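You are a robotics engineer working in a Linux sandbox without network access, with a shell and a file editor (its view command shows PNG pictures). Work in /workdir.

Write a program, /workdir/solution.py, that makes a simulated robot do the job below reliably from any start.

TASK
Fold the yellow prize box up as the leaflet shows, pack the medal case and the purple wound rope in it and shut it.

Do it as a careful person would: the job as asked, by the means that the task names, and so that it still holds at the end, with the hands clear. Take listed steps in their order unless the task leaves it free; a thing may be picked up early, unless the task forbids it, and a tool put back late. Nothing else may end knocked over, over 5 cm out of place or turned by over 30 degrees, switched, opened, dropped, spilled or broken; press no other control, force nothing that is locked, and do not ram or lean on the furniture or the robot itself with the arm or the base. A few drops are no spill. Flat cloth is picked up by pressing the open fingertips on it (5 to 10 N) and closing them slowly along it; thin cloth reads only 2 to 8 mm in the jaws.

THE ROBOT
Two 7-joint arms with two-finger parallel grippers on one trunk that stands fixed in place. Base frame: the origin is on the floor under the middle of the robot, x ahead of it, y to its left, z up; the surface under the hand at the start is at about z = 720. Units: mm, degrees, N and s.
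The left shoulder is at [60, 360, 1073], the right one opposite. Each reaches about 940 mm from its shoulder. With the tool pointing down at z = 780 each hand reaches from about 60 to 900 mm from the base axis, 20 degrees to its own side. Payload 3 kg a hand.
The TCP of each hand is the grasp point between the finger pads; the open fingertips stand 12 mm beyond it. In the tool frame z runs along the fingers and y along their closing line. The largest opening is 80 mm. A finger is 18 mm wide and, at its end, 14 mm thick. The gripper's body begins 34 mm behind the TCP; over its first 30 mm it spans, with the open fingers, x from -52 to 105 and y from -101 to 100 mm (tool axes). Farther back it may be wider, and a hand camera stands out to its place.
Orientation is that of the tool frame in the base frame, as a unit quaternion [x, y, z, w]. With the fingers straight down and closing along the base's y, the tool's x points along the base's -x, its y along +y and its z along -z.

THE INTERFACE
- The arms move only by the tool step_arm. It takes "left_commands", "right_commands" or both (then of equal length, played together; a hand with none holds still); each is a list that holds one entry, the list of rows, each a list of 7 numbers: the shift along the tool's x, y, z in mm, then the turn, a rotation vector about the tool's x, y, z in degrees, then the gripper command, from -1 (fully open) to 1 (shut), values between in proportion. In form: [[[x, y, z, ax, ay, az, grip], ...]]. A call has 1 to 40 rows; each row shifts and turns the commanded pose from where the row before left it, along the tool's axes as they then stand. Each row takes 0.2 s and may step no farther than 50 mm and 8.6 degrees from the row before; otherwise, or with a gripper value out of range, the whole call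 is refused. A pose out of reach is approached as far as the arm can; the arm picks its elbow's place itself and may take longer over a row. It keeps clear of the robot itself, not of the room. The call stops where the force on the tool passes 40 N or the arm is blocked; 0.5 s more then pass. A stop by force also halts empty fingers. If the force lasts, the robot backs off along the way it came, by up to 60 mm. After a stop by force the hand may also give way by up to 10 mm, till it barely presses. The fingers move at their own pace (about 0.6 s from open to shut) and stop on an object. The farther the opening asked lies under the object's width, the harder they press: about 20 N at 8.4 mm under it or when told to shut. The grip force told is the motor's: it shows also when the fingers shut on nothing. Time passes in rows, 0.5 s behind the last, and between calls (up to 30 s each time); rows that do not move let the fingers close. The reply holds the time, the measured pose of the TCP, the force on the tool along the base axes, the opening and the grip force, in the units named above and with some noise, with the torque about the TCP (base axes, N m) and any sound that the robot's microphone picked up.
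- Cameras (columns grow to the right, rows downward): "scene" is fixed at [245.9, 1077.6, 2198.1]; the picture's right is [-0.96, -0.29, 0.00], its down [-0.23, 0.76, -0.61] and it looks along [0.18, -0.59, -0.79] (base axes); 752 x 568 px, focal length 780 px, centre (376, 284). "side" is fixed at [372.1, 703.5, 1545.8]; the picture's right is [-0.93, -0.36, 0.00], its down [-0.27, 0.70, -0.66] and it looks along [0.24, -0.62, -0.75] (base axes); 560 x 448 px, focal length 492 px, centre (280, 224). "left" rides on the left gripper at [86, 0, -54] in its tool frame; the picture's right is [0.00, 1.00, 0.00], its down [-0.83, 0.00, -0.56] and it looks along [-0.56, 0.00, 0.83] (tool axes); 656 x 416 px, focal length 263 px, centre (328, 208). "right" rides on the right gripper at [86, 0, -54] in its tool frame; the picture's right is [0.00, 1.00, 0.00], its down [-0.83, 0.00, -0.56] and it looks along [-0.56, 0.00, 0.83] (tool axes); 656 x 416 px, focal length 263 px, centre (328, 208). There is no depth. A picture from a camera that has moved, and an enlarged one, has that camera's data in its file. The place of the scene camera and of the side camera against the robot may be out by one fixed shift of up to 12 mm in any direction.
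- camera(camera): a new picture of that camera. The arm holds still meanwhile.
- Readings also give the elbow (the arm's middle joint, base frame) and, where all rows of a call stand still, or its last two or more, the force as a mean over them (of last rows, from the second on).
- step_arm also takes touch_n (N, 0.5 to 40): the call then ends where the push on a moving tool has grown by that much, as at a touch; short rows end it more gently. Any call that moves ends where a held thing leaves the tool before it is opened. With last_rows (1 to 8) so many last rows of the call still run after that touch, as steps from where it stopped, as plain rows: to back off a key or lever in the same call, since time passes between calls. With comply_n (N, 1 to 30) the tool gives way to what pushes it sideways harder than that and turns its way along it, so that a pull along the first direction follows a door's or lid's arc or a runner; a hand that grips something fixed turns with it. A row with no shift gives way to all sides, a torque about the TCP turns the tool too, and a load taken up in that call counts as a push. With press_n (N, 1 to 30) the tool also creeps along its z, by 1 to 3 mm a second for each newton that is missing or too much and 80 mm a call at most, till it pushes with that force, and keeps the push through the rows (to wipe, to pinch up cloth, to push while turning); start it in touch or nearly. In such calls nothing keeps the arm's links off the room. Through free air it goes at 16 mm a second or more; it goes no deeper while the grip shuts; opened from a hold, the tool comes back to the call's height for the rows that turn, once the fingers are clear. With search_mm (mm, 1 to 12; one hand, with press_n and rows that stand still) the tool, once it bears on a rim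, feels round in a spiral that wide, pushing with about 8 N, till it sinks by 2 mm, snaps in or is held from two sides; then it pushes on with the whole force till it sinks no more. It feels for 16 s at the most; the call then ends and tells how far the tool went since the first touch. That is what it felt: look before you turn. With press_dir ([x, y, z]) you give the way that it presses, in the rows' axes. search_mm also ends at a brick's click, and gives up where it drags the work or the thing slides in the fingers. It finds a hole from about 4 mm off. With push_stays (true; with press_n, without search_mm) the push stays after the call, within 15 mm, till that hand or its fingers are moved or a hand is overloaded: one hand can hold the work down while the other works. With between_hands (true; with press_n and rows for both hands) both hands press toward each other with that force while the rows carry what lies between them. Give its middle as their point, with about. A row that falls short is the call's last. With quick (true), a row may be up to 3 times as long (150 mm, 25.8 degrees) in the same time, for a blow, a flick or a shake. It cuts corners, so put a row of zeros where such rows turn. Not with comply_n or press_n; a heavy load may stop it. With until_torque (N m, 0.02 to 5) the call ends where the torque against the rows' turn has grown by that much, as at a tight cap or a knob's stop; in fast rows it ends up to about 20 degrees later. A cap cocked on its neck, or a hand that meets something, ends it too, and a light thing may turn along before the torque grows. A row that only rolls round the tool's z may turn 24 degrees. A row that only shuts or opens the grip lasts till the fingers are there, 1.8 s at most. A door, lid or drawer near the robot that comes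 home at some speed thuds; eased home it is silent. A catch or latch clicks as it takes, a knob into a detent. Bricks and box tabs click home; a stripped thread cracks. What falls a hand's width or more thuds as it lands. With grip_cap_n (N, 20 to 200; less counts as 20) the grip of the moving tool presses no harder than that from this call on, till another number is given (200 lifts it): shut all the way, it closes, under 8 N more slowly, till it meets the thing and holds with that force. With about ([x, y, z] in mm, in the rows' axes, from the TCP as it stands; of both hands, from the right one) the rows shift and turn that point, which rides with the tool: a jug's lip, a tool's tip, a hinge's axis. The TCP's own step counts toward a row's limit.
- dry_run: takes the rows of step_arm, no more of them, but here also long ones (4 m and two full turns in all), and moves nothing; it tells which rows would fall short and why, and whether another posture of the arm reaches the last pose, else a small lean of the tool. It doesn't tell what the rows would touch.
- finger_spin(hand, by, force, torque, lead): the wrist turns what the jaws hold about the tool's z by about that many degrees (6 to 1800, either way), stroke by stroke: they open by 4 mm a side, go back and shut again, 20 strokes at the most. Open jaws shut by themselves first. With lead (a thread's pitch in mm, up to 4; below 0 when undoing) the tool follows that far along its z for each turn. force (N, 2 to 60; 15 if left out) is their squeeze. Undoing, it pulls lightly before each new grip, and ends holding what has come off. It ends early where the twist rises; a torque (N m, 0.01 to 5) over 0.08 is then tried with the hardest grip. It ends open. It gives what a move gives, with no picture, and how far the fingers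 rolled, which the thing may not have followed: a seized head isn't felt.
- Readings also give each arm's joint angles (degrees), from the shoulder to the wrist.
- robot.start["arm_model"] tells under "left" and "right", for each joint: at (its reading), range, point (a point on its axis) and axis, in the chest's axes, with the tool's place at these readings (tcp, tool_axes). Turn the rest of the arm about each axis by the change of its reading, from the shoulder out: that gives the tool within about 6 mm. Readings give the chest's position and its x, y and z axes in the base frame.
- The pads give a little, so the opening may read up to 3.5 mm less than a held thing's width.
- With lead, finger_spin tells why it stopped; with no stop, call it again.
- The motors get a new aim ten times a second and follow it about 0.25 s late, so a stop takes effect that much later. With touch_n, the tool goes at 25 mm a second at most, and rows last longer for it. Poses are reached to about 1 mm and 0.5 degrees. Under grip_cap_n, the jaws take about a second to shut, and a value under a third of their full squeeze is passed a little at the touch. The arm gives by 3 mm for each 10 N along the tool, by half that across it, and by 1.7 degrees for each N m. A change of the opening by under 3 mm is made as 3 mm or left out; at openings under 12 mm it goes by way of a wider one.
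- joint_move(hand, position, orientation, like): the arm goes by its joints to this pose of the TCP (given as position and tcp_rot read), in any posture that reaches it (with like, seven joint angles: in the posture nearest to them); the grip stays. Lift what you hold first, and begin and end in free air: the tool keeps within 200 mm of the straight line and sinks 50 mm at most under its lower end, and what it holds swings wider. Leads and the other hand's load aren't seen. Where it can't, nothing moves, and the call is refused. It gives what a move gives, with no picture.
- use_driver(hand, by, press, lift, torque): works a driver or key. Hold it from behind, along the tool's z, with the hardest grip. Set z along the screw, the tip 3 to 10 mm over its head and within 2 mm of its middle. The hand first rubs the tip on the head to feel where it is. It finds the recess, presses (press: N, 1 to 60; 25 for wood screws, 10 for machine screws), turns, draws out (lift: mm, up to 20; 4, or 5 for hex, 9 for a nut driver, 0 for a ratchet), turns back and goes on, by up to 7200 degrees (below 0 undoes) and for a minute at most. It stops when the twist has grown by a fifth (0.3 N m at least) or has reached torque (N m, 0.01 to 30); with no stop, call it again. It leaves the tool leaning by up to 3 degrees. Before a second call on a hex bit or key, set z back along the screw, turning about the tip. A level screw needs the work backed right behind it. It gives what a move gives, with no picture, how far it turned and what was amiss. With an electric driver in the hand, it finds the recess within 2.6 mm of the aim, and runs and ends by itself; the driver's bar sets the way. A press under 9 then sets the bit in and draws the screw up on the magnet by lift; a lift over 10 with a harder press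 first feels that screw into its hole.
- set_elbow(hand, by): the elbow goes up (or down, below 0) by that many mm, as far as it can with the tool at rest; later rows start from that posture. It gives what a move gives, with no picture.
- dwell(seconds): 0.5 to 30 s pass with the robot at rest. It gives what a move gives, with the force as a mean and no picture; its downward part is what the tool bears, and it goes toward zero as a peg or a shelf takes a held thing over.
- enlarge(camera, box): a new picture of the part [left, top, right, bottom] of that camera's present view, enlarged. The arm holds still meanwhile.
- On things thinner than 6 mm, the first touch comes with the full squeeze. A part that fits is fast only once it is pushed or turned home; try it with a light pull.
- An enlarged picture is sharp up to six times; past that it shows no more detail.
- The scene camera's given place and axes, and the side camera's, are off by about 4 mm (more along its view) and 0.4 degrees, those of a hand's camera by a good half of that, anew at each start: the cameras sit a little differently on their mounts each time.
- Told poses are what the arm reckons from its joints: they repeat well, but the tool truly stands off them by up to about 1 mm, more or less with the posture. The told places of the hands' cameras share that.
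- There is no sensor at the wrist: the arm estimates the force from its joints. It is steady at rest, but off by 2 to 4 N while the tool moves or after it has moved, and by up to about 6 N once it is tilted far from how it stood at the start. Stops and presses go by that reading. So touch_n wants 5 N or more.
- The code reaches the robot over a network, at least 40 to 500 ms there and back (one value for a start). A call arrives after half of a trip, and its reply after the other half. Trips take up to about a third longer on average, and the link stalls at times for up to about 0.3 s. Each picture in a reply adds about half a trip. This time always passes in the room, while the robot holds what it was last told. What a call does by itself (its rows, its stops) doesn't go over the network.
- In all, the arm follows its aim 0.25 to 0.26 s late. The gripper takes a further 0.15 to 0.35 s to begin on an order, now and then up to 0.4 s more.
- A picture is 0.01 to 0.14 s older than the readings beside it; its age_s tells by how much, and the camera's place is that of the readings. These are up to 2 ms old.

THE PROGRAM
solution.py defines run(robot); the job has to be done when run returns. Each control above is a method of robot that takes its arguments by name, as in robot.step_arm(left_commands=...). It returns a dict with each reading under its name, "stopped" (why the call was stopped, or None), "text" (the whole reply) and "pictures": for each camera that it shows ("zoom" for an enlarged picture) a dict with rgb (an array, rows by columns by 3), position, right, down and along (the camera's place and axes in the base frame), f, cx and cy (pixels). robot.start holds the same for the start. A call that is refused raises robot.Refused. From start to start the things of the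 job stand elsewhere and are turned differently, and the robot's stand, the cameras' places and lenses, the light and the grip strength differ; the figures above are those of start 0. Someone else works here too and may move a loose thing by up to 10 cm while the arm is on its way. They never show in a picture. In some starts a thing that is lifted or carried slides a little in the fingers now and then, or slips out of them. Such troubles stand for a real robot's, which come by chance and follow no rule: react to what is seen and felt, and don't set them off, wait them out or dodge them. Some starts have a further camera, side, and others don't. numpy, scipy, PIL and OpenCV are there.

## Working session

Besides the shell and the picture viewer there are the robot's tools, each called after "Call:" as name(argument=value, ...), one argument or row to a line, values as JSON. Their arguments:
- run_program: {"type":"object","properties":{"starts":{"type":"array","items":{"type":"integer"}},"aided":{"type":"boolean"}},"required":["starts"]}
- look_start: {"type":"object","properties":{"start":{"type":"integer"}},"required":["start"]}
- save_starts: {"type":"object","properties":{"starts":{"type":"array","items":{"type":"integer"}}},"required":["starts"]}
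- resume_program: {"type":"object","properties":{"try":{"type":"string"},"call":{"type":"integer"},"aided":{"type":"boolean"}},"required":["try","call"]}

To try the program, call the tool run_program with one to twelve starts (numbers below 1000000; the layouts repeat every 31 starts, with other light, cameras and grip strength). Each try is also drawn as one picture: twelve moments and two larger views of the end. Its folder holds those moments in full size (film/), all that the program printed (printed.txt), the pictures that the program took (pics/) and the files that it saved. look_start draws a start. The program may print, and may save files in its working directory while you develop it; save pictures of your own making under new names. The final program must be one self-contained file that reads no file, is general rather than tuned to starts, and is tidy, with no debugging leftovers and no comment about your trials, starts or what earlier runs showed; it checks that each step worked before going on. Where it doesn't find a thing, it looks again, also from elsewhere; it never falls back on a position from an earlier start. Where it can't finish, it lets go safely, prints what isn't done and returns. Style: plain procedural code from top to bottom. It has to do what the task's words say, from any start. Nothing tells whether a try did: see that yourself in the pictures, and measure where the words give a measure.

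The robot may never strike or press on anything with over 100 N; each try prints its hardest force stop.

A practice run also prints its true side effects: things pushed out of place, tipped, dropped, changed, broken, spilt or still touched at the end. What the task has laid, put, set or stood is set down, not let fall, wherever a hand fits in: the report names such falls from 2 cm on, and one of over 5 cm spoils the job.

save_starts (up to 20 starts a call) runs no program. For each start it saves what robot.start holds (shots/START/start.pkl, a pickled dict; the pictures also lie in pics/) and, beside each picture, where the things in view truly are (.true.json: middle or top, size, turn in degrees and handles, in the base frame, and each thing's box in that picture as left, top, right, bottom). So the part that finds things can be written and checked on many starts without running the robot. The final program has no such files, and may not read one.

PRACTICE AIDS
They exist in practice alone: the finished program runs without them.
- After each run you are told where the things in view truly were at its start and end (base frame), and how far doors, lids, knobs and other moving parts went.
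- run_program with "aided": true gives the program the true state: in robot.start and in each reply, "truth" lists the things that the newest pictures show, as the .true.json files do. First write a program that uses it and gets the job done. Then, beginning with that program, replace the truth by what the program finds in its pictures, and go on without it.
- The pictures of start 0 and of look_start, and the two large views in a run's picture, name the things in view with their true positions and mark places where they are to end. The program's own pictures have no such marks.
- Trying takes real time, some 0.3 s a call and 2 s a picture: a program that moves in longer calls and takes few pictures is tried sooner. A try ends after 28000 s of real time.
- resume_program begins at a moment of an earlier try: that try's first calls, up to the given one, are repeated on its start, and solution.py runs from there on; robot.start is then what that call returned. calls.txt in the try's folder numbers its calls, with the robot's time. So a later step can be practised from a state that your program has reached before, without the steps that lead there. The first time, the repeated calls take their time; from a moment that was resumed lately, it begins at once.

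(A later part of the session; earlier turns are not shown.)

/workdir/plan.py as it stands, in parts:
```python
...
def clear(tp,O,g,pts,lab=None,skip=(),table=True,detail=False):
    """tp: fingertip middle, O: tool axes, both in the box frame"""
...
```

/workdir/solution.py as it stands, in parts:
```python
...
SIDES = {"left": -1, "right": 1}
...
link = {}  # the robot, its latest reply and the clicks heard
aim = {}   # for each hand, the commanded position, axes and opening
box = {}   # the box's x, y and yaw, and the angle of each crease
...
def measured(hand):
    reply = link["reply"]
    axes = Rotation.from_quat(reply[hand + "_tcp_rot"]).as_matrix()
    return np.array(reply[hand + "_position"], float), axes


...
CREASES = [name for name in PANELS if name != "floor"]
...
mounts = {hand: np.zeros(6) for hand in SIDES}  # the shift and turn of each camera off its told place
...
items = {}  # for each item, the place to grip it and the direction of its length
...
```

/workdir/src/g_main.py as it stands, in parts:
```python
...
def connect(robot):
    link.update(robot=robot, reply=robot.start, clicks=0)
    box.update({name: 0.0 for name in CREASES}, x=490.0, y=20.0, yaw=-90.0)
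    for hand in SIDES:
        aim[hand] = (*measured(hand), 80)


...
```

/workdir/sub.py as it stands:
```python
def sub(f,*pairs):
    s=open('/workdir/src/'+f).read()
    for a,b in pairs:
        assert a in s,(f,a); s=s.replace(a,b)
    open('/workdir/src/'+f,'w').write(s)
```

```bash
cd /workdir && cat src/d_fold.py
```

```text
# ---------------------------------------------------------------- sliding the blank

def slide_blank(middle, yaw):
    """Slide the flat blank under two fingertips till its middle is at that place, at that yaw."""
    goal = np.array([*middle, TABLE]) - rz(yaw) @ [0, 20, 0]

    def there():
        return np.linalg.norm(goal - in_room((0, 30, 0))) < 15 and abs(wrap(yaw - box["yaw"])) < 6

    for _ in until(there, 20, "the blank does not slide to the work place"):
        pivot = in_room((0, 30, 0))
        turning = wrap(yaw - box["yaw"])
        way = np.array([*middle, TABLE]) - in_room(BLANK_MIDDLE)
        turning = 0 if np.linalg.norm(way) > 60 else np.clip(1.1 * turning, -56, 56)
        way = np.array([*middle, TABLE]) - rz(box["yaw"] + turning) @ [0, 20, 0] - pivot

        def finger(side, height):
            swing = rz(-turning / 2)
            axes = swing @ turn((1, 0, 0), 15 * side) @ DOWN
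            return pivot + swing @ [0, -115 * side, height] - 12 * axes[:, 2], axes, 0

        try:
            hover({hand: finger(side, 80) for hand, side in SIDES.items()})
            move_both({hand: [finger(side, 25), slowly(finger(side, 10), 30), slowly(finger(side, 4), 6)]
                       for hand, side in SIDES.items()}, wait=2)
            move_both({hand: shifted(hand, z=measured(hand)[0][2] - aim[hand][0][2] - 1) for hand in SIDES})
            move_both({hand: [(pivot + way * part + rz(turning * part) @ (aim[hand][0] - pivot),
                               rz(turning * part) @ aim[hand][1]) for part in np.linspace(0, 1, 7)[1:]]
                       for hand in SIDES}, speed=35, spin=15, wait=1)
        except Miss:
            pass
        survey()


def front_wall_y():
    return on_panel("front wall", 0, -105)[1]


def carry_blank(x, y, yaw, within):
    """Take the blank by its front wall and slide it to that place and yaw."""
    def there():
        return np.hypot(x - box["x"], y - box["y"]) < within and abs(wrap(yaw - box["yaw"])) < 5

    for _ in until(there, 6, "the blank does not follow its front wall"):
        turning = wrap(yaw - box["yaw"])
        axes = hand_axes(-90)
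        pivot = in_room(BLANK_MIDDLE)
        way = in_room(BLANK_MIDDLE, {"x": x, "y": y, "yaw": yaw}) - pivot
        try:
            hover({"left": tips(-30, front_wall_y(), 110, axes, 40), "right": over_table((480, -330), 320, 60)})
            feel_down("left", tips(-30, front_wall_y(), 32, axes))
            pinch("left", 200)
            position, axes, _ = aim["left"]
            move("left", [(pivot + way * part + rz(turning * part) @ (position - pivot) + [0, 0, 1.5],
                            rz(turning * part) @ axes) for part in np.linspace(0, 1, 7)], speed=90)
            move("left", shifted("left", z=-1.5))
            box.update(x=x, y=y, yaw=yaw)
        except Miss:
            pass
        set_jaws("left", 40)
        survey("front wall")


# ---------------------------------------------------------------- folding flaps

FINGERTIP = np.array([(x, y, z) for y in (-13, 13) for x, z in ((-9, -2), (9, -2), (-7, 0), (7, 0))])


def holds_card(hand):
    return aim[hand][2] == 0 and jaw_gap(hand) > 1.2


def pinch(hand, force, waypoint=(None, None)):
    """Shut the jaws on card, and make sure that it is between them."""
    move(hand, (*waypoint[:2], 0), speed=20, wait=6, grip_cap_n=force)
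    if not holds_card(hand):
        raise Miss(f"the {hand} hand pinched nothing")


def hold_flat(hand, x, y, axes, opening, force):
    """Hold flat card down under the open fingertips."""
    z = CARD - min((axes @ [a, b, 0])[2] for a in (-8, 8) for b in (-opening / 2 - 13, opening / 2 + 13))
    move(hand, [tips(x, y, z + 18, axes, opening), slowly(tips(x, y, z + 3, axes), 30),
                slowly(tips(x, y, z - force / 3.5, axes), 6)], wait=2)


def against_flap(crease, out, length, axes, angle, overlap):
    """Where the shut fingertips bear on a flap raised by that angle, reaching in over its edge."""
    corners = FINGERTIP @ axes.T
    up = np.array([0, 0, 1.0])
    normal = out * sin(angle) - up * cos(angle)
    radial = out * cos(angle) + up * sin(angle)
    edge = crease + up * CARD / 2 + radial * length
    down = axes[:, 2]
    if down @ normal > 0:
        face = np.cross(np.cross(down, out), down)
        face /= np.linalg.norm(face)
        return edge + normal * CARD / 2 * (angle > 45) + down * overlap - face * (corners @ face).min()
    depth = corners @ normal
    weight = np.exp((depth.min() - depth) / 1.5)
    corner = weight @ corners / weight.sum()
    corner += normal * (depth.min() - corner @ normal)
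    return edge - radial * overlap + normal * CARD / 2 - out * (corner @ out) - up * corner[2]


def peel_flap(hand, crease, out, length, axes, hold, force, top, tilt):
    """Push the shut fingers against a flat flap's cut edge, and lift it by friction."""
    def beyond_edge(gap, z):
        return tips(*(crease + out * (length + 13 + gap))[:2], z, axes, 0)

    move(hand, [beyond_edge(6, 20), slowly(beyond_edge(6, 3), 30)])
    move(hand, slowly(beyond_edge(6, -4), 6), touch_n=5)
    level = measured_tips(hand)[2] + 0.3
    if level > 2:
        raise Miss("the finger came down on the card")
    inward = along(hand, -out)
    move(hand, beyond_edge(6, level), speed=15)
    hold()
    for _ in range(4):
        move(hand, beyond_edge(2, level), speed=15)
        stay(hand, 6, press_n=force, press_dir=inward)
        offset = (measured_tips(hand) - crease) @ out - 13 - length
        if offset < -9:
            raise Miss("the finger missed the flap's edge")
        arc = []
        for angle in (2, 4, 7, 10, 14, 18, 22, 26, 30, *range(35, top + 1, 5)):
            leant = turn((-out[1], out[0], 0), np.interp(length * sin(angle), [3, 22], [0, tilt])) @ axes
            point = against_flap(crease, out, length, leant, angle, CARD / 2) + out * offset
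            arc.append(tips(point[0], point[1], point[2] + level, leant, 0))
        move(hand, arc, speed=35, wait=2, press_n=force, press_dir=inward)
        overshoot = (in_box(arc[-1][0]) - in_box(aim[hand][0])) @ out
        move(hand, shifted(hand, *out * (length * (1 - cos(top)) + 8 + max(overshoot, 0))), speed=60)
        if overshoot < 6:
            return
        move(hand, [beyond_edge(6, 20), slowly(beyond_edge(6, 3), 30), slowly(beyond_edge(6, level), 6)],
             speed=60)


def fold_flap(hand, crease, out, length, axes_at, start, final, overlap, creep):
    """Push a raised flap well past upright, so that it springs back to about upright."""
    def at(angle, reach):
        return tips(*against_flap(crease, out, length, axes_at(angle), angle, reach), axes_at(angle), 0)

    def forward(angle):
        return at(angle, min(overlap + creep * max(0, angle - 112), length * sin(min(angle, 90)) - 5))

    start = min(start, max(start - 8, 15))
    position, axes, _ = forward(start)
    clear = rz(box["yaw"]) @ out * 8
    move(hand, [(position + 2 * clear + [0, 0, 40], axes, 0), (position + clear + [0, 0, 12],),
                slowly((position + clear, None, None), 30)])
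    move(hand, [forward(angle) for angle in (*np.arange(start, final, 5), final)], speed=50, wait=27)
    move(hand, [at(angle, overlap + creep * (final - 112)) for angle in np.arange(final, 79, -5)], speed=50)
    move(hand, shifted(hand, *out * 15))


def back_off(hand, x=0, y=0, z=0):
    """After a miss, draw a hand away along the box's axes."""
    take_aim(hand)
    try:
        move(hand, shifted(hand, x, y, z), speed=60)
    except Miss:
        pass


FRONT_EARS = ("left front ear", "right front ear")


def raise_front_wall():
    crease, out = np.array([55, -55.5, 0]), np.array([0, -1.0, 0])
    holding = hand_axes(-180, 0, 18)
    for _ in until(lambda: box["front wall"] > 83, 14, "the front wall does not stand"):
        try:
            if box["front wall"] < 12:
                hover({"left": tips(-20, 8, 60, holding, 80), "right": tips(55, -145, 60, hand_axes(-90), 0)})
                peel_flap("right", crease, out, 66.8, hand_axes(-90),
                          lambda: hold_flat("left", -20, 8, holding, 80, 21), force=8, top=45, tilt=20)
            else:
                pushing = hand_axes(0, 0, -27)
                hover({"left": tips(-20, 38, 90, holding, 80), "right": tips(55, -150, 110, pushing, 0)})
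                hold_flat("left", -20, 38, holding, 80, 21)
                fold_flap("right", crease, out, 66.8, lambda angle: pushing, box["front wall"],
                          final=158, overlap=10, creep=0.25)
        except Miss:
            back_off("right", y=-40)
        survey("front wall", *(FRONT_EARS if box["front wall"] >= 12 else ()))


def fold_back_ear(side):
    worker, holder = hands_for(side)
    ear = worker + " back ear"
    crease, out = np.array([100.0 * side, 84, 0]), np.array([side, 0.0, 0])
    holding = hand_axes(-90, -14, 0, side)

    def hold():
        hold_flat(holder, -55 * side, 100, holding, 40, 15)

    for _ in until(lambda: box[ear] > 84, 10, f"the {ear} does not stand"):
        try:
            hover({holder: tips(-55 * side, 100, 80, holding, 40), worker: tips(170 * side, 84, 80, hand_axes(), 0)})
            if box[ear] < 13:
                peel_flap(worker, crease, out, 50, hand_axes(), hold, force=7, top=50, tilt=10)
            else:
                hold()
                fold_flap(worker, crease, out, 50,
                          lambda angle: hand_axes(0, np.interp(angle, [90, 150], [0, 12]), 0, side),
                          box[ear], final=158, overlap=8, creep=0.15)
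        except Miss:
            back_off(worker, x=40 * side)
        survey(ear)


def over_front_wall(side, x=30):
    """Where the hand that steadies the front wall waits while the hand at that side works."""
    return tips(-(x + 10) * side, front_wall_y(), 110, hand_axes(-90, -15, -4, side), 40)


def feel_down(hand, waypoint):
    """Lower open jaws round a wall or an ear."""
    if move(hand, waypoint, touch_n=12):
        raise Miss(f"a finger of the {hand} hand came down on the card")


def pinch_front_wall(side, x=30):
    holder = hands_for(side)[1]
    axes = hand_axes(-90, -15, -4, side)
    feel_down(holder, tips(-x * side, front_wall_y(), 44, axes))
    pinch(holder, 30, tips(-x * side, -58.3, 44, axes))


def fold_front_ear(side):
    worker, holder = hands_for(side)
    ear = worker + " front ear"

    def at(angle, z=42):
        stand_off = CARD / 2 + 9 * abs(sin(angle)) + 13 * abs(cos(angle))
        x, y = np.array([100, -58.3]) + 32 * unit(angle) + stand_off * unit(angle - 90)
        return tips(side * x, y, z, hand_axes(90, 10, 0, side), 0)

    for _ in until(lambda: box[ear] > 82, 4, f"the {ear} does not stay in"):
        try:
            hover({holder: over_front_wall(side), worker: at(-50, 110)})
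            pinch_front_wall(side)
            move(worker, [at(angle) for angle in (*range(-50, 158, 10), 158)], speed=50, wait=20)
            move(worker, [at(angle) for angle in range(150, 69, -10)] + [at(70, 100)], speed=60)
        except Miss:
            back_off(worker, z=60)
        set_jaws(holder, 50)
        survey(ear, "front wall")


# ---------------------------------------------------------------- the side walls

def at_side(side, point, lean, opening):
    """Fingertips at a point (out from the middle, up) of the box's cross section, jaws along X."""
    return tips(side * point[0], -5, point[1], hand_axes(0, lean, 0, side), opening)


def under_side_flap(side, angle, lean, opening, overlap, gap=0):
    """The edge of the side flap, raised by that angle, lies on the back of the inner finger."""
    edge = np.array([103.2, CARD / 2]) + (137.3 + gap) * unit(angle)
    return at_side(side, edge - overlap * unit(90 - lean) + (opening / 2 + 13.5) * unit(-lean), lean, opening)


def on_inner_wall(side, outer, bend, reach, lean, opening):
    """The inner fingertip bears on the inner wall, which is bent over from the outer wall."""
    point = (np.array([103.2, CARD / 2]) + 67.1 * unit(outer) + 6.8 * unit(outer + bend / 2)
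             + reach * unit(outer + bend) + 8.9 * unit(outer + bend - 90))
    return at_side(side, point - 6 * unit(90 - lean) + (opening / 2 + 6.5) * unit(-lean), lean, opening)


def crease_side_flap(side):
    """Tip the blank up, get a finger under the side flap and bend it till it stays off the table."""
    worker, holder = hands_for(side)
    wall = worker + " outer wall"

    def under(angle, gap=0):
        return under_side_flap(side, angle, 30, 0, 9, gap)

    for _ in until(lambda: box[wall] > 15, 5, f"the {wall} does not stay off the table"):
        try:
            hover({holder: over_front_wall(side), worker: under(25, 50)})
            pinch_front_wall(side)
            low = aim[holder][0]
            move_both({holder: (low + [0, 0, 48],), worker: under(9, 25)}, speed=50)
            move(worker, under(11, 2.5), speed=30)
            move_both({holder: [(low + [0, 0, 30],), (low,)], worker: [under(11, 2.5), under(11)]}, speed=30)
            move(worker, [under(angle, np.interp(angle, [11, 30], [0, 0.5])) for angle in (*range(15, 61, 5), 62)],
                 speed=50, wait=5)
            move(worker, [under(angle) for angle in (55, 45, 35, 25)] + [under(20, 15)], speed=60)
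        except Miss:
            back_off(worker, x=40 * side)
            if holds_card(holder):
                back_off(holder, z=44 - measured_tips(holder)[2])
        set_jaws(holder, 50)
        survey(wall, "front wall")


def raise_back_wall(table_edge):
    """Swing the back wall up by its left ear, which the left hand then keeps hold of."""
    def at(angle, opening):
        state = {**box, "back wall": angle, "left back ear": 90}
        axes = turn((1, 0, 0), angle) @ hand_axes(0, 0, 64)
        return tips(*on_panel("left back ear", -132.6, 95, state), axes, opening)

    for _ in range(4):
        carry_blank(min(box["x"], 455), MIDDLE_Y, -90, within=12)
        start = box["back wall"]
        position, axes, _ = at(start, 30)
        try:
            change_posture("left", viewpoint("left"), ELBOW_UP)
            hover({"left": [tips(-110, 0, 150, hand_axes(), 30), (position + [0, 0, 60], axes)]})
            hover({"right": over_front_wall(-1, 65)})
            feel_down("left", (position,))
            pinch("left", 200)
            pinch_front_wall(-1, 65)
            move("left", [at(angle, 0) for angle in (*np.arange(start + 5, 86, 5), 88)])
            box["back wall"] = 85
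            if box["x"] < table_edge + 45:
                way = table_edge + 55 - box["x"]
                move_both({hand: (aim[hand][0] + [way, 0, 0],) for hand in SIDES}, speed=40)
                box["x"] += way
            set_jaws("right", 40)
            hover({"right": [over_front_wall(-1, 65), viewpoint("right")]})
            if locate_box(("right",), ("back wall",)) and box["back wall"] > 72 and holds_card("left"):
                return
        except Miss:
            set_jaws("right", 40)
        set_jaws("left", 30)
        survey("back wall", "front wall")
    raise Miss("the back wall does not stand")


def roll_side_wall(side):
    """Stand the side flap up and turn its inner wall down over the two ears."""
    worker = hands_for(side)[0]
    start = min(box[worker + " outer wall"], 30)
    hover({worker: under_side_flap(side, 38, 25, 50, 18, 50)})
    move(worker, under_side_flap(side, start, 25, 50, 18, 22))
    move(worker, [under_side_flap(side, angle, 25, 50, 18) for angle in np.arange(start + 2, 66, 5)]
         + [on_inner_wall(side, angle, 0, 55, 25, 50) for angle in range(70, 91, 5)], speed=60)
    move(worker, [on_inner_wall(side, 90, bend, np.interp(bend, [0, 90], [55, 42]),
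                                np.interp(bend, [30, 90], [25, 20]), 50) for bend in range(10, 91, 10)], speed=50)
    move(worker, at_side(side, (90, 28), 20, 50), speed=40)
    move(worker, at_side(side, (90, 28), 18, 36), speed=30, wait=2)


def latch_side_wall(side):
    """Squeeze the rolled wall lightly, and rock the palm on its top till its tabs click into the floor."""
    worker = hands_for(side)[0]
    clicks = link["clicks"]
    move(worker, at_side(side, (90, 29), -12, None), speed=30, spin=20)
    move(worker, at_side(side, (103, 29), -12, 0), speed=15, wait=5, grip_cap_n=200)
    move(worker, at_side(side, (100, 27), 0, None), speed=30, spin=15)
    set_jaws(worker, 6.5)
    for _ in range(10):
        clicked = link["clicks"] > clicks
        height = measured_tips(worker)[2]
        try:
            move(worker, [tips(100 * side, -5, height, hand_axes(0, 0, pitch)) for pitch in (8, -8, 0)],
                 spin=15, wait=1, press_n=26)
        except Miss:
            pass
        if clicked:
            stay(worker, 6, press_n=2)
            box.update({"front wall": 88, "back wall": 86, worker + " front ear": 90, worker + " back ear": 90,
                        worker + " outer wall": 90, worker + " wall top": 90, worker + " inner wall": 90})
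            return
    raise Miss(f"the tabs of the {worker} wall do not click")


def withdraw(side):
    """Let go of the wall or ear at that side and take the hand out of the other one's way."""
    hand = hands_for(side)[0]
    set_jaws(hand, 30)
    position, axes, _ = aim[hand]
    move(hand, [(position - 60 * axes[:, 2],), tips(200 * side, -20, 150, hand_axes())])


def slide_by_wall(side, x, y):
    """Take the box by the finished wall at that side, slide it to that place, and keep hold of it."""
    hand = hands_for(side)[0]
    hover({hand: [tips(100 * side, -40, 200, hand_axes(), 36), tips(100 * side, -5, 110, hand_axes())]})
    feel_down(hand, tips(100 * side, -5, 32, hand_axes()))
    pinch(hand, 200)
    goal = aim[hand][0] + [x - box["x"], y - box["y"], 0]
    move(hand, [shifted(hand, z=2), (goal + [0, 0, 2],), (goal,)], speed=80)
    box.update(x=x, y=y)


def hold_right_wall(x):
    """Slide the box out to that x, and make sure that it has come along."""
    for _ in range(4):
        try:
            slide_by_wall(1, x, box["y"])
            hover({"left": viewpoint("left")})
            if locate_box(("left",), ("back wall", "left outer wall")) and abs(box["x"] - x) < 10:
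                return
        except Miss:
            pass
        withdraw(1)
        survey("back wall", "left outer wall")
    raise Miss("the box does not follow its right wall")


def build_side_wall(side):
    """While the other hand holds the box, lock the wall at that side over its ears."""
    roll_side_wall(side)
    withdraw(-side)
    latch_side_wall(side)
    withdraw(side)
    survey("back wall")
    if box["back wall"] < 72:
        raise Miss("the side wall does not hold the back wall up")
```

```bash
cd /workdir && cat src/e_pack.py src/f_shut.py
```

```text
# ---------------------------------------------------------------- the medal case and the rope

MEDAL, ROPE = "medal case", "purple wound rope"
HAND_FOR = {MEDAL: "right", ROPE: "left"}
PARKING = {"right": np.array([600, -310]), "left": np.array([610, 405])}  # clear of where the blank turns
items = {}  # for each item, the place to grip it and the direction of its length


def patches_of(mask):
    """The pixels of the largest patches in a mask."""
    _, patch = cv2.connectedComponents(cv2.morphologyEx(mask.astype(np.uint8), cv2.MORPH_CLOSE, np.ones((5, 5))))
    sizes = np.bincount(patch[mask], minlength=1)
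    return [np.argwhere((patch == number) & mask)[:, ::-1] for number in np.argsort(-sizes)[:12] if sizes[number] > 60]


def spot_medal(view):
    """The middle and heading of a blue oblong that holds a red ribbon and a golden disc.

    Near where the case was last, a plain blue oblong will do: that is its underside.
    """
    red, green, blue = view["rgb"].transpose(2, 0, 1)
    ribbon = red > 1.7 * np.maximum(green, blue) + 5
    for pixels in patches_of((cv2.blur(view["bluish"], (3, 3)) > 0.13) & (view["clear"] > 0)):
        middle, sides, heading = cv2.minAreaRect(on_level(view, pixels, 14).astype(np.float32))
        if 40 < min(sides) < 72 and 60 < max(sides) < 95:
            inside = np.zeros(red.shape, np.uint8)
            fill(inside, pixels, 1)
            face = ribbon[inside > 0].mean() > 0.02 and view["yellow"][inside > 0].mean() > 0.04
            near = MEDAL in items and np.linalg.norm(items[MEDAL][0] - middle) < 150
            if face or near and len(pixels) > 0.9 * inside.sum():
                return np.array(middle), heading + 90 * (sides[1] > sides[0])
    return None


def spot_rope(view):
    """The middle of a blue winding with purple handles at one end, and its heading from these."""
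    red, green, blue = cv2.blur(view["rgb"], (3, 3)).transpose(2, 0, 1)
    purple = red - green > 0.15 * blue + 3
    for pixels in patches_of((cv2.blur(view["bluish"], (3, 3)) > 0.22) & (view["clear"] > 0)):
        places = on_level(view, pixels, 22)
        handle = purple[pixels[:, 1], pixels[:, 0]]
        sides = cv2.minAreaRect(places.astype(np.float32))[1]
        if 0.12 < handle.mean() < 0.7 and 40 < min(sides) < 85 and 90 < max(sides) < 180:
            winding = np.median(places[~handle], axis=0)
            for _ in range(3):
                winding = places[~handle & (np.linalg.norm(places - winding, axis=1) < 42)].mean(0)
            way = winding - places[handle].mean(0)
            return winding, np.degrees(np.arctan2(way[1], way[0]))
    return None


def note_item(item, views):
    """Note an item's place as the nearest of the cameras that show it sees it; else forget it."""
    spot = spot_medal if item == MEDAL else spot_rope
    seen = [(np.linalg.norm(view["position"][:2] - found[0]), found) for view in views
            if (found := spot(view)) and 280 < found[0][0] < 880 and abs(found[0][1]) < 680]
    items.pop(item, None)
    if seen:
        items[item] = min(seen, key=lambda entry: entry[0])[1]


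def share_out_items(views):
    """Note both items, and give each to the hand on its side."""
    for item in HAND_FOR:
        note_item(item, views)
    if len(items) == 2:
        HAND_FOR.update(zip(sorted(items, key=lambda item: items[item][0][1]), ("right", "left")))


def find_item(item):
    """Look down on an item from close by; where it isn't there, look the table over from high up."""
    hand = HAND_FOR[item]
    for x, y in ((450, 300), (520, 420), (420, 200), (580, 300), (450, 300), (520, 420)):
        if item not in items:
            rise(SIDES, 270)
            hover({each: over_table((x, -side * y), 400, 0, 80) for each, side in SIDES.items()})
            note_item(item, [look(each) for each in SIDES])
        if item in items and SIDES[hand] * items[item][0][1] > 220:
            del items[item]
        if item in items:
            place = items[item][0]
            by_lid = box["back wall"] > 25 and np.linalg.norm(in_box([*place, TABLE])) < 230
            hover({hand: over_table(place, 250 if by_lid else 150, 0, 80)})
            note_item(item, [look(hand)])
            if item in items and np.linalg.norm(items[item][0] - place) < 35:
                return
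    raise Miss(f"the {item} is not to be seen")


def lies_in_box(item):
    place, heading = items[item]
    reach = (28 if item == MEDAL else 62) * unit(heading)
    ends = in_box([[*place + reach, TABLE], [*place - reach, TABLE]])
    return bool((np.abs(ends[:, :2]) < [95, 58]).all())


def grip_across(item):
    """Take an item across its width. Returns the hand's yaw."""
    hand = HAND_FOR[item]
    yaw = wrap(items[item][1], -10 * SIDES[hand], 180)
    place = items[item][0]
    hover({hand: over_table(place, 60, yaw, 80)})
    if move(hand, over_table(place, 5, yaw), touch_n=8):
        raise Miss(f"a finger came down on the {item}")
    shut_on(item, 45, 62)
    return yaw


def grip_rope_by_its_winding():
    """Take the rope from one side by the two ends of its winding, so that the jaws close along it."""
    hand = HAND_FOR[ROPE]
    place, heading = items[ROPE]
    yaw = wrap(heading + 90, 0, 180)
    hover({hand: over_table(place - 44 * unit(yaw), 60, yaw, 80)})
    if move(hand, over_table(place - 44 * unit(yaw), 4.5, yaw), touch_n=8):
        raise Miss("a finger came down on the rope")
    move(hand, over_table(place - 29 * unit(yaw), 4.5, yaw), speed=20)
    shut_on(ROPE, 54, 68)


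def shut_on(item, least, most):
    hand = HAND_FOR[item]
    set_jaws(hand, 0, wait=6, grip_cap_n=200)
    if not least < jaw_gap(hand) < most:
        raise Miss(f"the {item} is not in the jaws")


def holds_item(hand):
    return aim[hand][2] == 0 and jaw_gap(hand) > 30


def put_away(item):
    """Let go of an item; if it is still in the air, set it down beside the box first."""
    hand = HAND_FOR[item]
    take_aim(hand)
    if holds_item(hand) and measured_tips(hand)[2] > 14:
        place = aim[hand][0][:2]
        if box["back wall"] > 45 and abs(measured_tips(hand)[0]) < 260:
            rise([hand], 105)
            place = PARKING[hand]
            move(hand, (np.r_[place, aim[hand][0][2]],))
        move(hand, (np.r_[place, TABLE + 14],), touch_n=5)
    let_go_of(item)


def let_go_of(item):
    hand = HAND_FOR[item]
    set_jaws(hand, 80, wait=4)
    rise([hand], 120)


def park(item):
    """Set an item down out of the way, lengthwise from the robot."""
    hand = HAND_FOR[item]
    goal = PARKING[hand]
    for _ in range(6):
        find_item(item)
        place = items[item][0]
        if place[0] > goal[0] - 25 and (place[1] - goal[1]) * np.sign(goal[1]) > -20:
            return
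        try:
            yaw = grip_across(item)
            move(hand, [over_table(place, 22, yaw), over_table(goal, 22, 0)])
            move(hand, slowly(over_table(goal, 2, 0), 12), touch_n=5)
        except Miss:
            pass
        items[item] = (aim[hand][0][:2], 0)
        put_away(item)
    raise Miss(f"the {item} is still in the way")


def blank_lies_near(place):
    x, y, _ = in_box([*place, TABLE])
    return any(cv2.pointPolygonTest(np.float32(outline), (x, y), True) > -75 for *_, outline in PANELS.values())


def make_room(work_place):
    """Park both items; one whose place the blank covers waits till the blank is at the work place."""
    later = [item for item, hand in HAND_FOR.items() if blank_lies_near(PARKING[hand])]
    for item in HAND_FOR:
        if item not in later:
            park(item)
    survey()
    if later:
        slide_blank(work_place, box["yaw"])
        for item in later:
            park(item)
        survey()


def clear_wall_of(item):
    """An item that lies across a wall is pushed in; from one that lies beside it, the box is drawn away."""
    x = in_box([*items[item][0], TABLE])[0]
    side = 1 if x > 0 else -1
    pusher = hands_for(side)[0]
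    hover({hand: viewpoint(hand) for hand in SIDES})
    if abs(x) < 105:
        slide_by_wall(-side, box["x"], box["y"])
        axes = hand_axes(0, 25, 0, side)
        hover({pusher: [tips(200 * side, -40, 200, axes, 0), tips(200 * side, -15, 77, axes)]})
        move(pusher, [tips(88 * side, -15, 77, axes), tips(200 * side, -30, 150, axes)], speed=40)
    else:
        slide_by_wall(-side, *in_room((x - 250 * side, 0, 0))[:2])
    withdraw(-side)


def lay_in_box(item):
    hand = HAND_FOR[item]
    side = SIDES[hand]
    y = -8 if item == MEDAL else -35
    if item == MEDAL:
        grip_across(item)
    else:
        grip_rope_by_its_winding()
    move(hand, [shifted(hand, z=18), tips(280 * side, -35, 22, hand_axes()),
                tips(230 * side, -35, 92, hand_axes()), tips(0, y, 92, hand_axes())])
    move(hand, [tips(0, y, 40, hand_axes()), slowly(tips(0, y, 15, hand_axes()), 10)], touch_n=6)
    if measured_tips(hand)[2] > 36:
        raise Miss(f"the {item} does not go down into the box")
    let_go_of(item)
    move(hand, shifted(hand, y=-30))
    items[item] = (in_room((0, 0, 0))[:2], 0)


def pack(item):
    hand = HAND_FOR[item]
    for _ in range(8):
        find_item(item)
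        if lies_in_box(item):
            hover({hand: viewpoint(hand)})
            return
        try:
            if abs(in_box([*items[item][0], TABLE])[0]) < 235:
                clear_wall_of(item)
            else:
                lay_in_box(item)
        except Miss:
            put_away(item)
            for holder in filter(holds_card, SIDES):
                withdraw(SIDES[holder])
            items[item] = (aim[hand][0][:2], 0)
        survey("back wall")
    raise Miss(f"the {item} is not in the box")


def centre_box():
    for _ in until(lambda: abs(box["y"] - MIDDLE_Y) < 25, 4, "the box does not slide back between the hands"):
        side = 1 if box["y"] > MIDDLE_Y else -1
        try:
            slide_by_wall(side, box["x"], MIDDLE_Y)
        except Miss:
            pass
        withdraw(side)
        survey("back wall")


# ---------------------------------------------------------------- shutting the lid

LID_HINGE = np.array([55.5, 68.4])  # Y and Z
LID_LENGTH = 107.7


def from_side(side, x, point, roll, opening):
    """A level hand that points in from that side, its fingertips at x and at a point (Y, Z)."""
    return tips(side * x, point[0], point[1], turn((1, 0, 0), roll) @ hand_axes(-90, 90, 0, side), opening)


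def forward(angle):
    """The direction (Y, Z) that leans that far from upright toward the front."""
    return unit(angle + 90)


def lid_lean():
    """How far the lid's far crease has come forward from upright, the back wall's lean included."""
    y, z = on_panel("lid", 0, 230.2)[1:] - LID_HINGE
    return np.degrees(np.arctan2(-y, z))


def over_wall(side, x, z):
    return tips(side * x, -6, z, hand_axes(-90, 86, 0, side), 70)


def hold_wall_down(side):
    hand = hands_for(side)[0]
    hover({hand: [over_wall(side, 200, 100), over_wall(side, 130, 88)]})
    move(hand, [over_wall(side, 97, 84), slowly(over_wall(side, 97, 80), 15)])
    stay(hand, 8, press_n=25, push_stays=True, press_dir=along(hand, [0, 0, -1.0]))


def release_wall(side):
    hand = hands_for(side)[0]
    move(hand, [over_wall(side, 97, 88), over_wall(side, 200, 100)])


def turn_hands_level():
    """Bring both hands in level from the sides, and true up their cameras for that posture."""
    hover({hand: tips(side * 300, -80, 300, hand_axes(), 80) for hand, side in SIDES.items()})
    for hand, side in SIDES.items():
        change_posture(hand, from_side(side, 280, (-60, 260), 0, 80), HAND_LEVEL)
    go_to_side_viewpoints()
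    views = [look(hand) for hand in SIDES]
    state, _ = fit_box(views, box, ("lid", "back wall"))
    if np.hypot(state["x"] - box["x"], state["y"] - box["y"]) < 8:
        state.update({name: box[name] for name in POSE})
        box.update(fit_outline(views, state, {"x": 0.5, "y": 0.5, "yaw": 0.2, "back wall": 3, "lid": 1.5}, True)[0])
    else:
        survey_from_sides()


def fold_wing(side):
    """Sweep the lid's wing round with the front finger and squeeze it against the lid."""
    worker = hands_for(side)[0]
    wing = worker + " lid wing"

    def sweep(angle, radius=35, behind=0):
        x, y = np.array([92, 55.5]) + radius * unit(-angle) + (CARD / 2 + 7 * abs(cos(angle))) * unit(90 - angle)
        return from_side(side, x, (y + 47 + behind, 130), 0, 80)

    for _ in until(lambda: box[wing] > 84, 4, f"the {wing} does not stay in"):
        behind = 6 + max(4, on_panel("lid", 0, 190)[1] - LID_HINGE[0])
        try:
            hold_wall_down(-side)
            hover({worker: sweep(0, 90, behind)})
            move(worker, sweep(0, 35, behind))
            move(worker, [sweep(angle) for angle in range(0, 141, 10)], speed=60)
            x, y, _ = measured_tips(worker) * [side, 1, 1]
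            move(worker, [from_side(side, x, (max(57 - opening / 2, y - 40 + opening / 2), 130), 0, opening)
                          for opening in (70, 60, 50, 40, 30, 22, 15, 8)], speed=40, wait=15)
            move(worker, [from_side(side, x, (57 - opening / 2, 130), 0, opening) for opening in (20, 40, 60, 80)]
                 + [from_side(side, 130, (17, 130), 0, 80)], speed=50)
        except Miss:
            set_jaws(worker, 80)
            back_off(worker, x=80 * side)
        release_wall(-side)
        survey_from_sides(wing)


def crease_tuck_flap():
    def at(angle, opening, x=66):
        crease = LID_HINGE + LID_LENGTH * forward(lid_lean())
        return from_side(-1, x, crease + 42 * forward(lid_lean() + angle), lid_lean() + angle, opening)

    for _ in until(lambda: box["tuck flap"] > 30, 4, "the tuck flap does not stay bent"):
        start = box["tuck flap"]
        try:
            hold_wall_down(1)
            hover({"left": at(start, 30, 140)})
            move("left", at(start, 30))
            pinch("left", 30)
            move("left", [at(angle, 0) for angle in (*np.arange(start, 86, 10), 86)], wait=10)
            move("left", [at(angle, 0) for angle in (76, 66, 56, 45)])
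            box["tuck flap"] = 43
        except Miss:
            pass
        set_jaws("left", 24)
        back_off("left", x=-70)
        release_wall(1)
        survey_from_sides("tuck flap")


def behind_lid(lid):
    return LID_HINGE + (LID_LENGTH - 42) * forward(lid) + CARD / 2 * forward(lid - 90)


def astride_lid(lid, tuck, x=64, clear=0):
    """One finger behind the lid and one on the tuck flap: the waypoint, and the hand's roll."""
    on_tuck = (LID_HINGE + LID_LENGTH * forward(lid) + 34 * forward(lid + tuck)
               + CARD / 2 * forward(lid + tuck - 90))
    span = on_tuck - behind_lid(lid)
    roll = wrap(np.degrees(np.arctan2(-span[0], span[1])) - 90)
    middle = behind_lid(lid) + span / 2 + (9 + clear) * forward(roll)
    return from_side(-1, x, middle, roll, min(80, np.linalg.norm(span))), roll


def on_lid(lid, roll, opening):
    return from_side(-1, 64, behind_lid(lid) + opening / 2 * forward(roll + 90) + 9 * forward(roll), roll, opening)


def tuck_lid_in():
    """Squeeze the tuck flap under the lid, bring the lid down till the flap is inside, and push on."""
    lid, tuck = lid_lean(), box["tuck flap"]
    hold_wall_down(1)
    hover({"left": astride_lid(lid, tuck, 140, 10)[0]})
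    move("left", [astride_lid(lid, tuck, 64, 10)[0], slowly(astride_lid(lid, tuck)[0], 30)])
    move("left", [astride_lid(*angles)[0] for angles in zip(np.linspace(lid + 2, max(lid + 2, 21), 10),
                                                            np.linspace(tuck + 7, 113, 10))],
         speed=15, spin=10, wait=3)
    move("left", [astride_lid(angle, 113)[0] for angle in range(65, int(max(lid, 21)), -5)][::-1],
         speed=40, spin=20, wait=1)
    (_, _, opening), roll = astride_lid(65, 113)
    move("left", [on_lid(65 + k, roll - 3 * k, opening + 6 * k) for k in range(1, 6)], speed=15, wait=3)
    move("left", [on_lid(angle, 0, 80) for angle in (72, 75, 80)], speed=30)
    move("left", [on_lid(angle, 0, 80) for angle in (85, 88)], speed=20, wait=5)


def press_lid():
    axes = hand_axes(-90, 15, 0, -1)
    hover({"left": [tips(-60, -40, 160, hand_axes(-90, 45, 0, -1), 0), tips(0, -40, 110, axes)]})
    move("left", tips(0, -40, 84, axes))
    move("left", slowly(tips(0, -40, 66, axes), 8), touch_n=9)
    stay("left", 10)
    move("left", [tips(0, -40, 120, axes), tips(-150, -40, 160, hand_axes(-90, 45, 0, -1))])


def shut_lid():
    for _ in until(lambda: lid_lean() > 87.5, 4, "the lid does not stay shut"):
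        if lid_lean() < 75:
            try:
                tuck_lid_in()
                move("left", shifted("left", z=60))
                box.update({"lid": 87, "tuck flap": 90})
            except Miss:
                set_jaws("left", 80)
            back_off("left", x=-100)
            release_wall(1)
            survey_from_sides("tuck flap")
        if lid_lean() >= 75:
            press_lid()
            survey_from_sides("tuck flap")
```

```bash
cd /workdir && python3 - <<'E'
from sub import sub
s=open('src/d_fold.py').read().rstrip('\n')+'\n\n\n'
open('src/d_fold.py','w').write(s)
sub('g_main.py',('''    link.update(robot=robot, reply=robot.start, clicks=0)
    box.update({name: 0.0 for name in CREASES}, x=490.0, y=20.0, yaw=-90.0)
    for hand in SIDES:
        aim[hand] = (*measured(hand), 80)
''','''    """Begin with nothing known. Till the blank is found, its place only aims the cameras at mid-table."""
    link.update(robot=robot, reply=robot.start, clicks=0)
    box.update({name: 0.0 for name in CREASES}, x=490.0, y=20.0, yaw=-90.0)
    items.clear()
    for hand in SIDES:
        aim[hand] = (*measured(hand), 80)
        mounts[hand] = np.zeros(6)
'''))
E
./b && grep -n -B4 -A2 '^# -----' solution.py | head -120; python3 -m pyflakes solution.py 2>/dev/null; awk 'length>120' solution.py | wc -l; tail -c 200 solution.py; grep -n "truth\|open(\|pickle\|save" solution.py
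```

```text
36-    if not done():
37-        raise Miss(trouble)
38-
39-
40:# ---------------------------------------------------------------- geometry
41-
42-def sin(angle):
--
93-def slowly(waypoint, speed):
94-    return (*waypoint[:3], speed)
95-
96-
97:# ---------------------------------------------------------------- moving the hands
98-
99-def hands_for(side):
--
250-    if ways:
251-        hover(ways)
252-
253-
254:# ---------------------------------------------------------------- the blank
255-
256-CARD = 2.8
--
306-    axes, shift = folded(state or box)[name]
307-    return axes @ [x, y, CARD / 2] + shift
308-
309-
310:# ---------------------------------------------------------------- pictures
311-
312-POSE = {"x": 20, "y": 20, "yaw": 10}  # how far a fit may take the box from where it begins
--
384-    view["shade"] = view["weight"] * np.log(red + green + 10)[::2, ::2].ravel()
385-    return view
386-
387-
388:# ---------------------------------------------------------------- finding the box
389-
390-def faces(view, state):
--
575-    box.update(state)
576-    return True
577-
578-
579:# ---------------------------------------------------------------- looking
580-
581-def viewpoint(hand, yaw=80, distance=200, height=320):
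--
648-        mounts.update({hand: np.zeros(6) for hand in SIDES})
649-    raise Miss("the views of the blank do not agree")
650-
651-
652:# ---------------------------------------------------------------- sliding the blank
653-
654-def slide_blank(middle, yaw):
--
711-        set_jaws("left", 40)
712-        survey("front wall")
713-
714-
715:# ---------------------------------------------------------------- folding flaps
716-
717-FINGERTIP = np.array([(x, y, z) for y in (-13, 13) for x, z in ((-9, -2), (9, -2), (-7, 0), (7, 0))])
--
899-        set_jaws(holder, 50)
900-        survey(ear, "front wall")
901-
902-
903:# ---------------------------------------------------------------- the side walls
904-
905-def at_side(side, point, lean, opening):
--
1064-    if box["back wall"] < 72:
1065-        raise Miss("the side wall does not hold the back wall up")
1066-
1067-
1068:# ---------------------------------------------------------------- the medal case and the rope
1069-
1070-MEDAL, ROPE = "medal case", "purple wound rope"
--
1320-        withdraw(side)
1321-        survey("back wall")
1322-
1323-
1324:# ---------------------------------------------------------------- shutting the lid
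1325-
1326-LID_HINGE = np.array([55.5, 68.4])  # Y and Z
--
1485-            press_lid()
1486-            survey_from_sides("tuck flap")
1487-
1488-
1489:# ---------------------------------------------------------------- the job
1490-
1491-def connect(robot):
0
, step in list(steps.items()):
            step()
            del steps[name]
    except (Miss, robot.Refused) as trouble:
        print(f"Not done: {', '.join(steps)} ({trouble}).")
        let_go()
```

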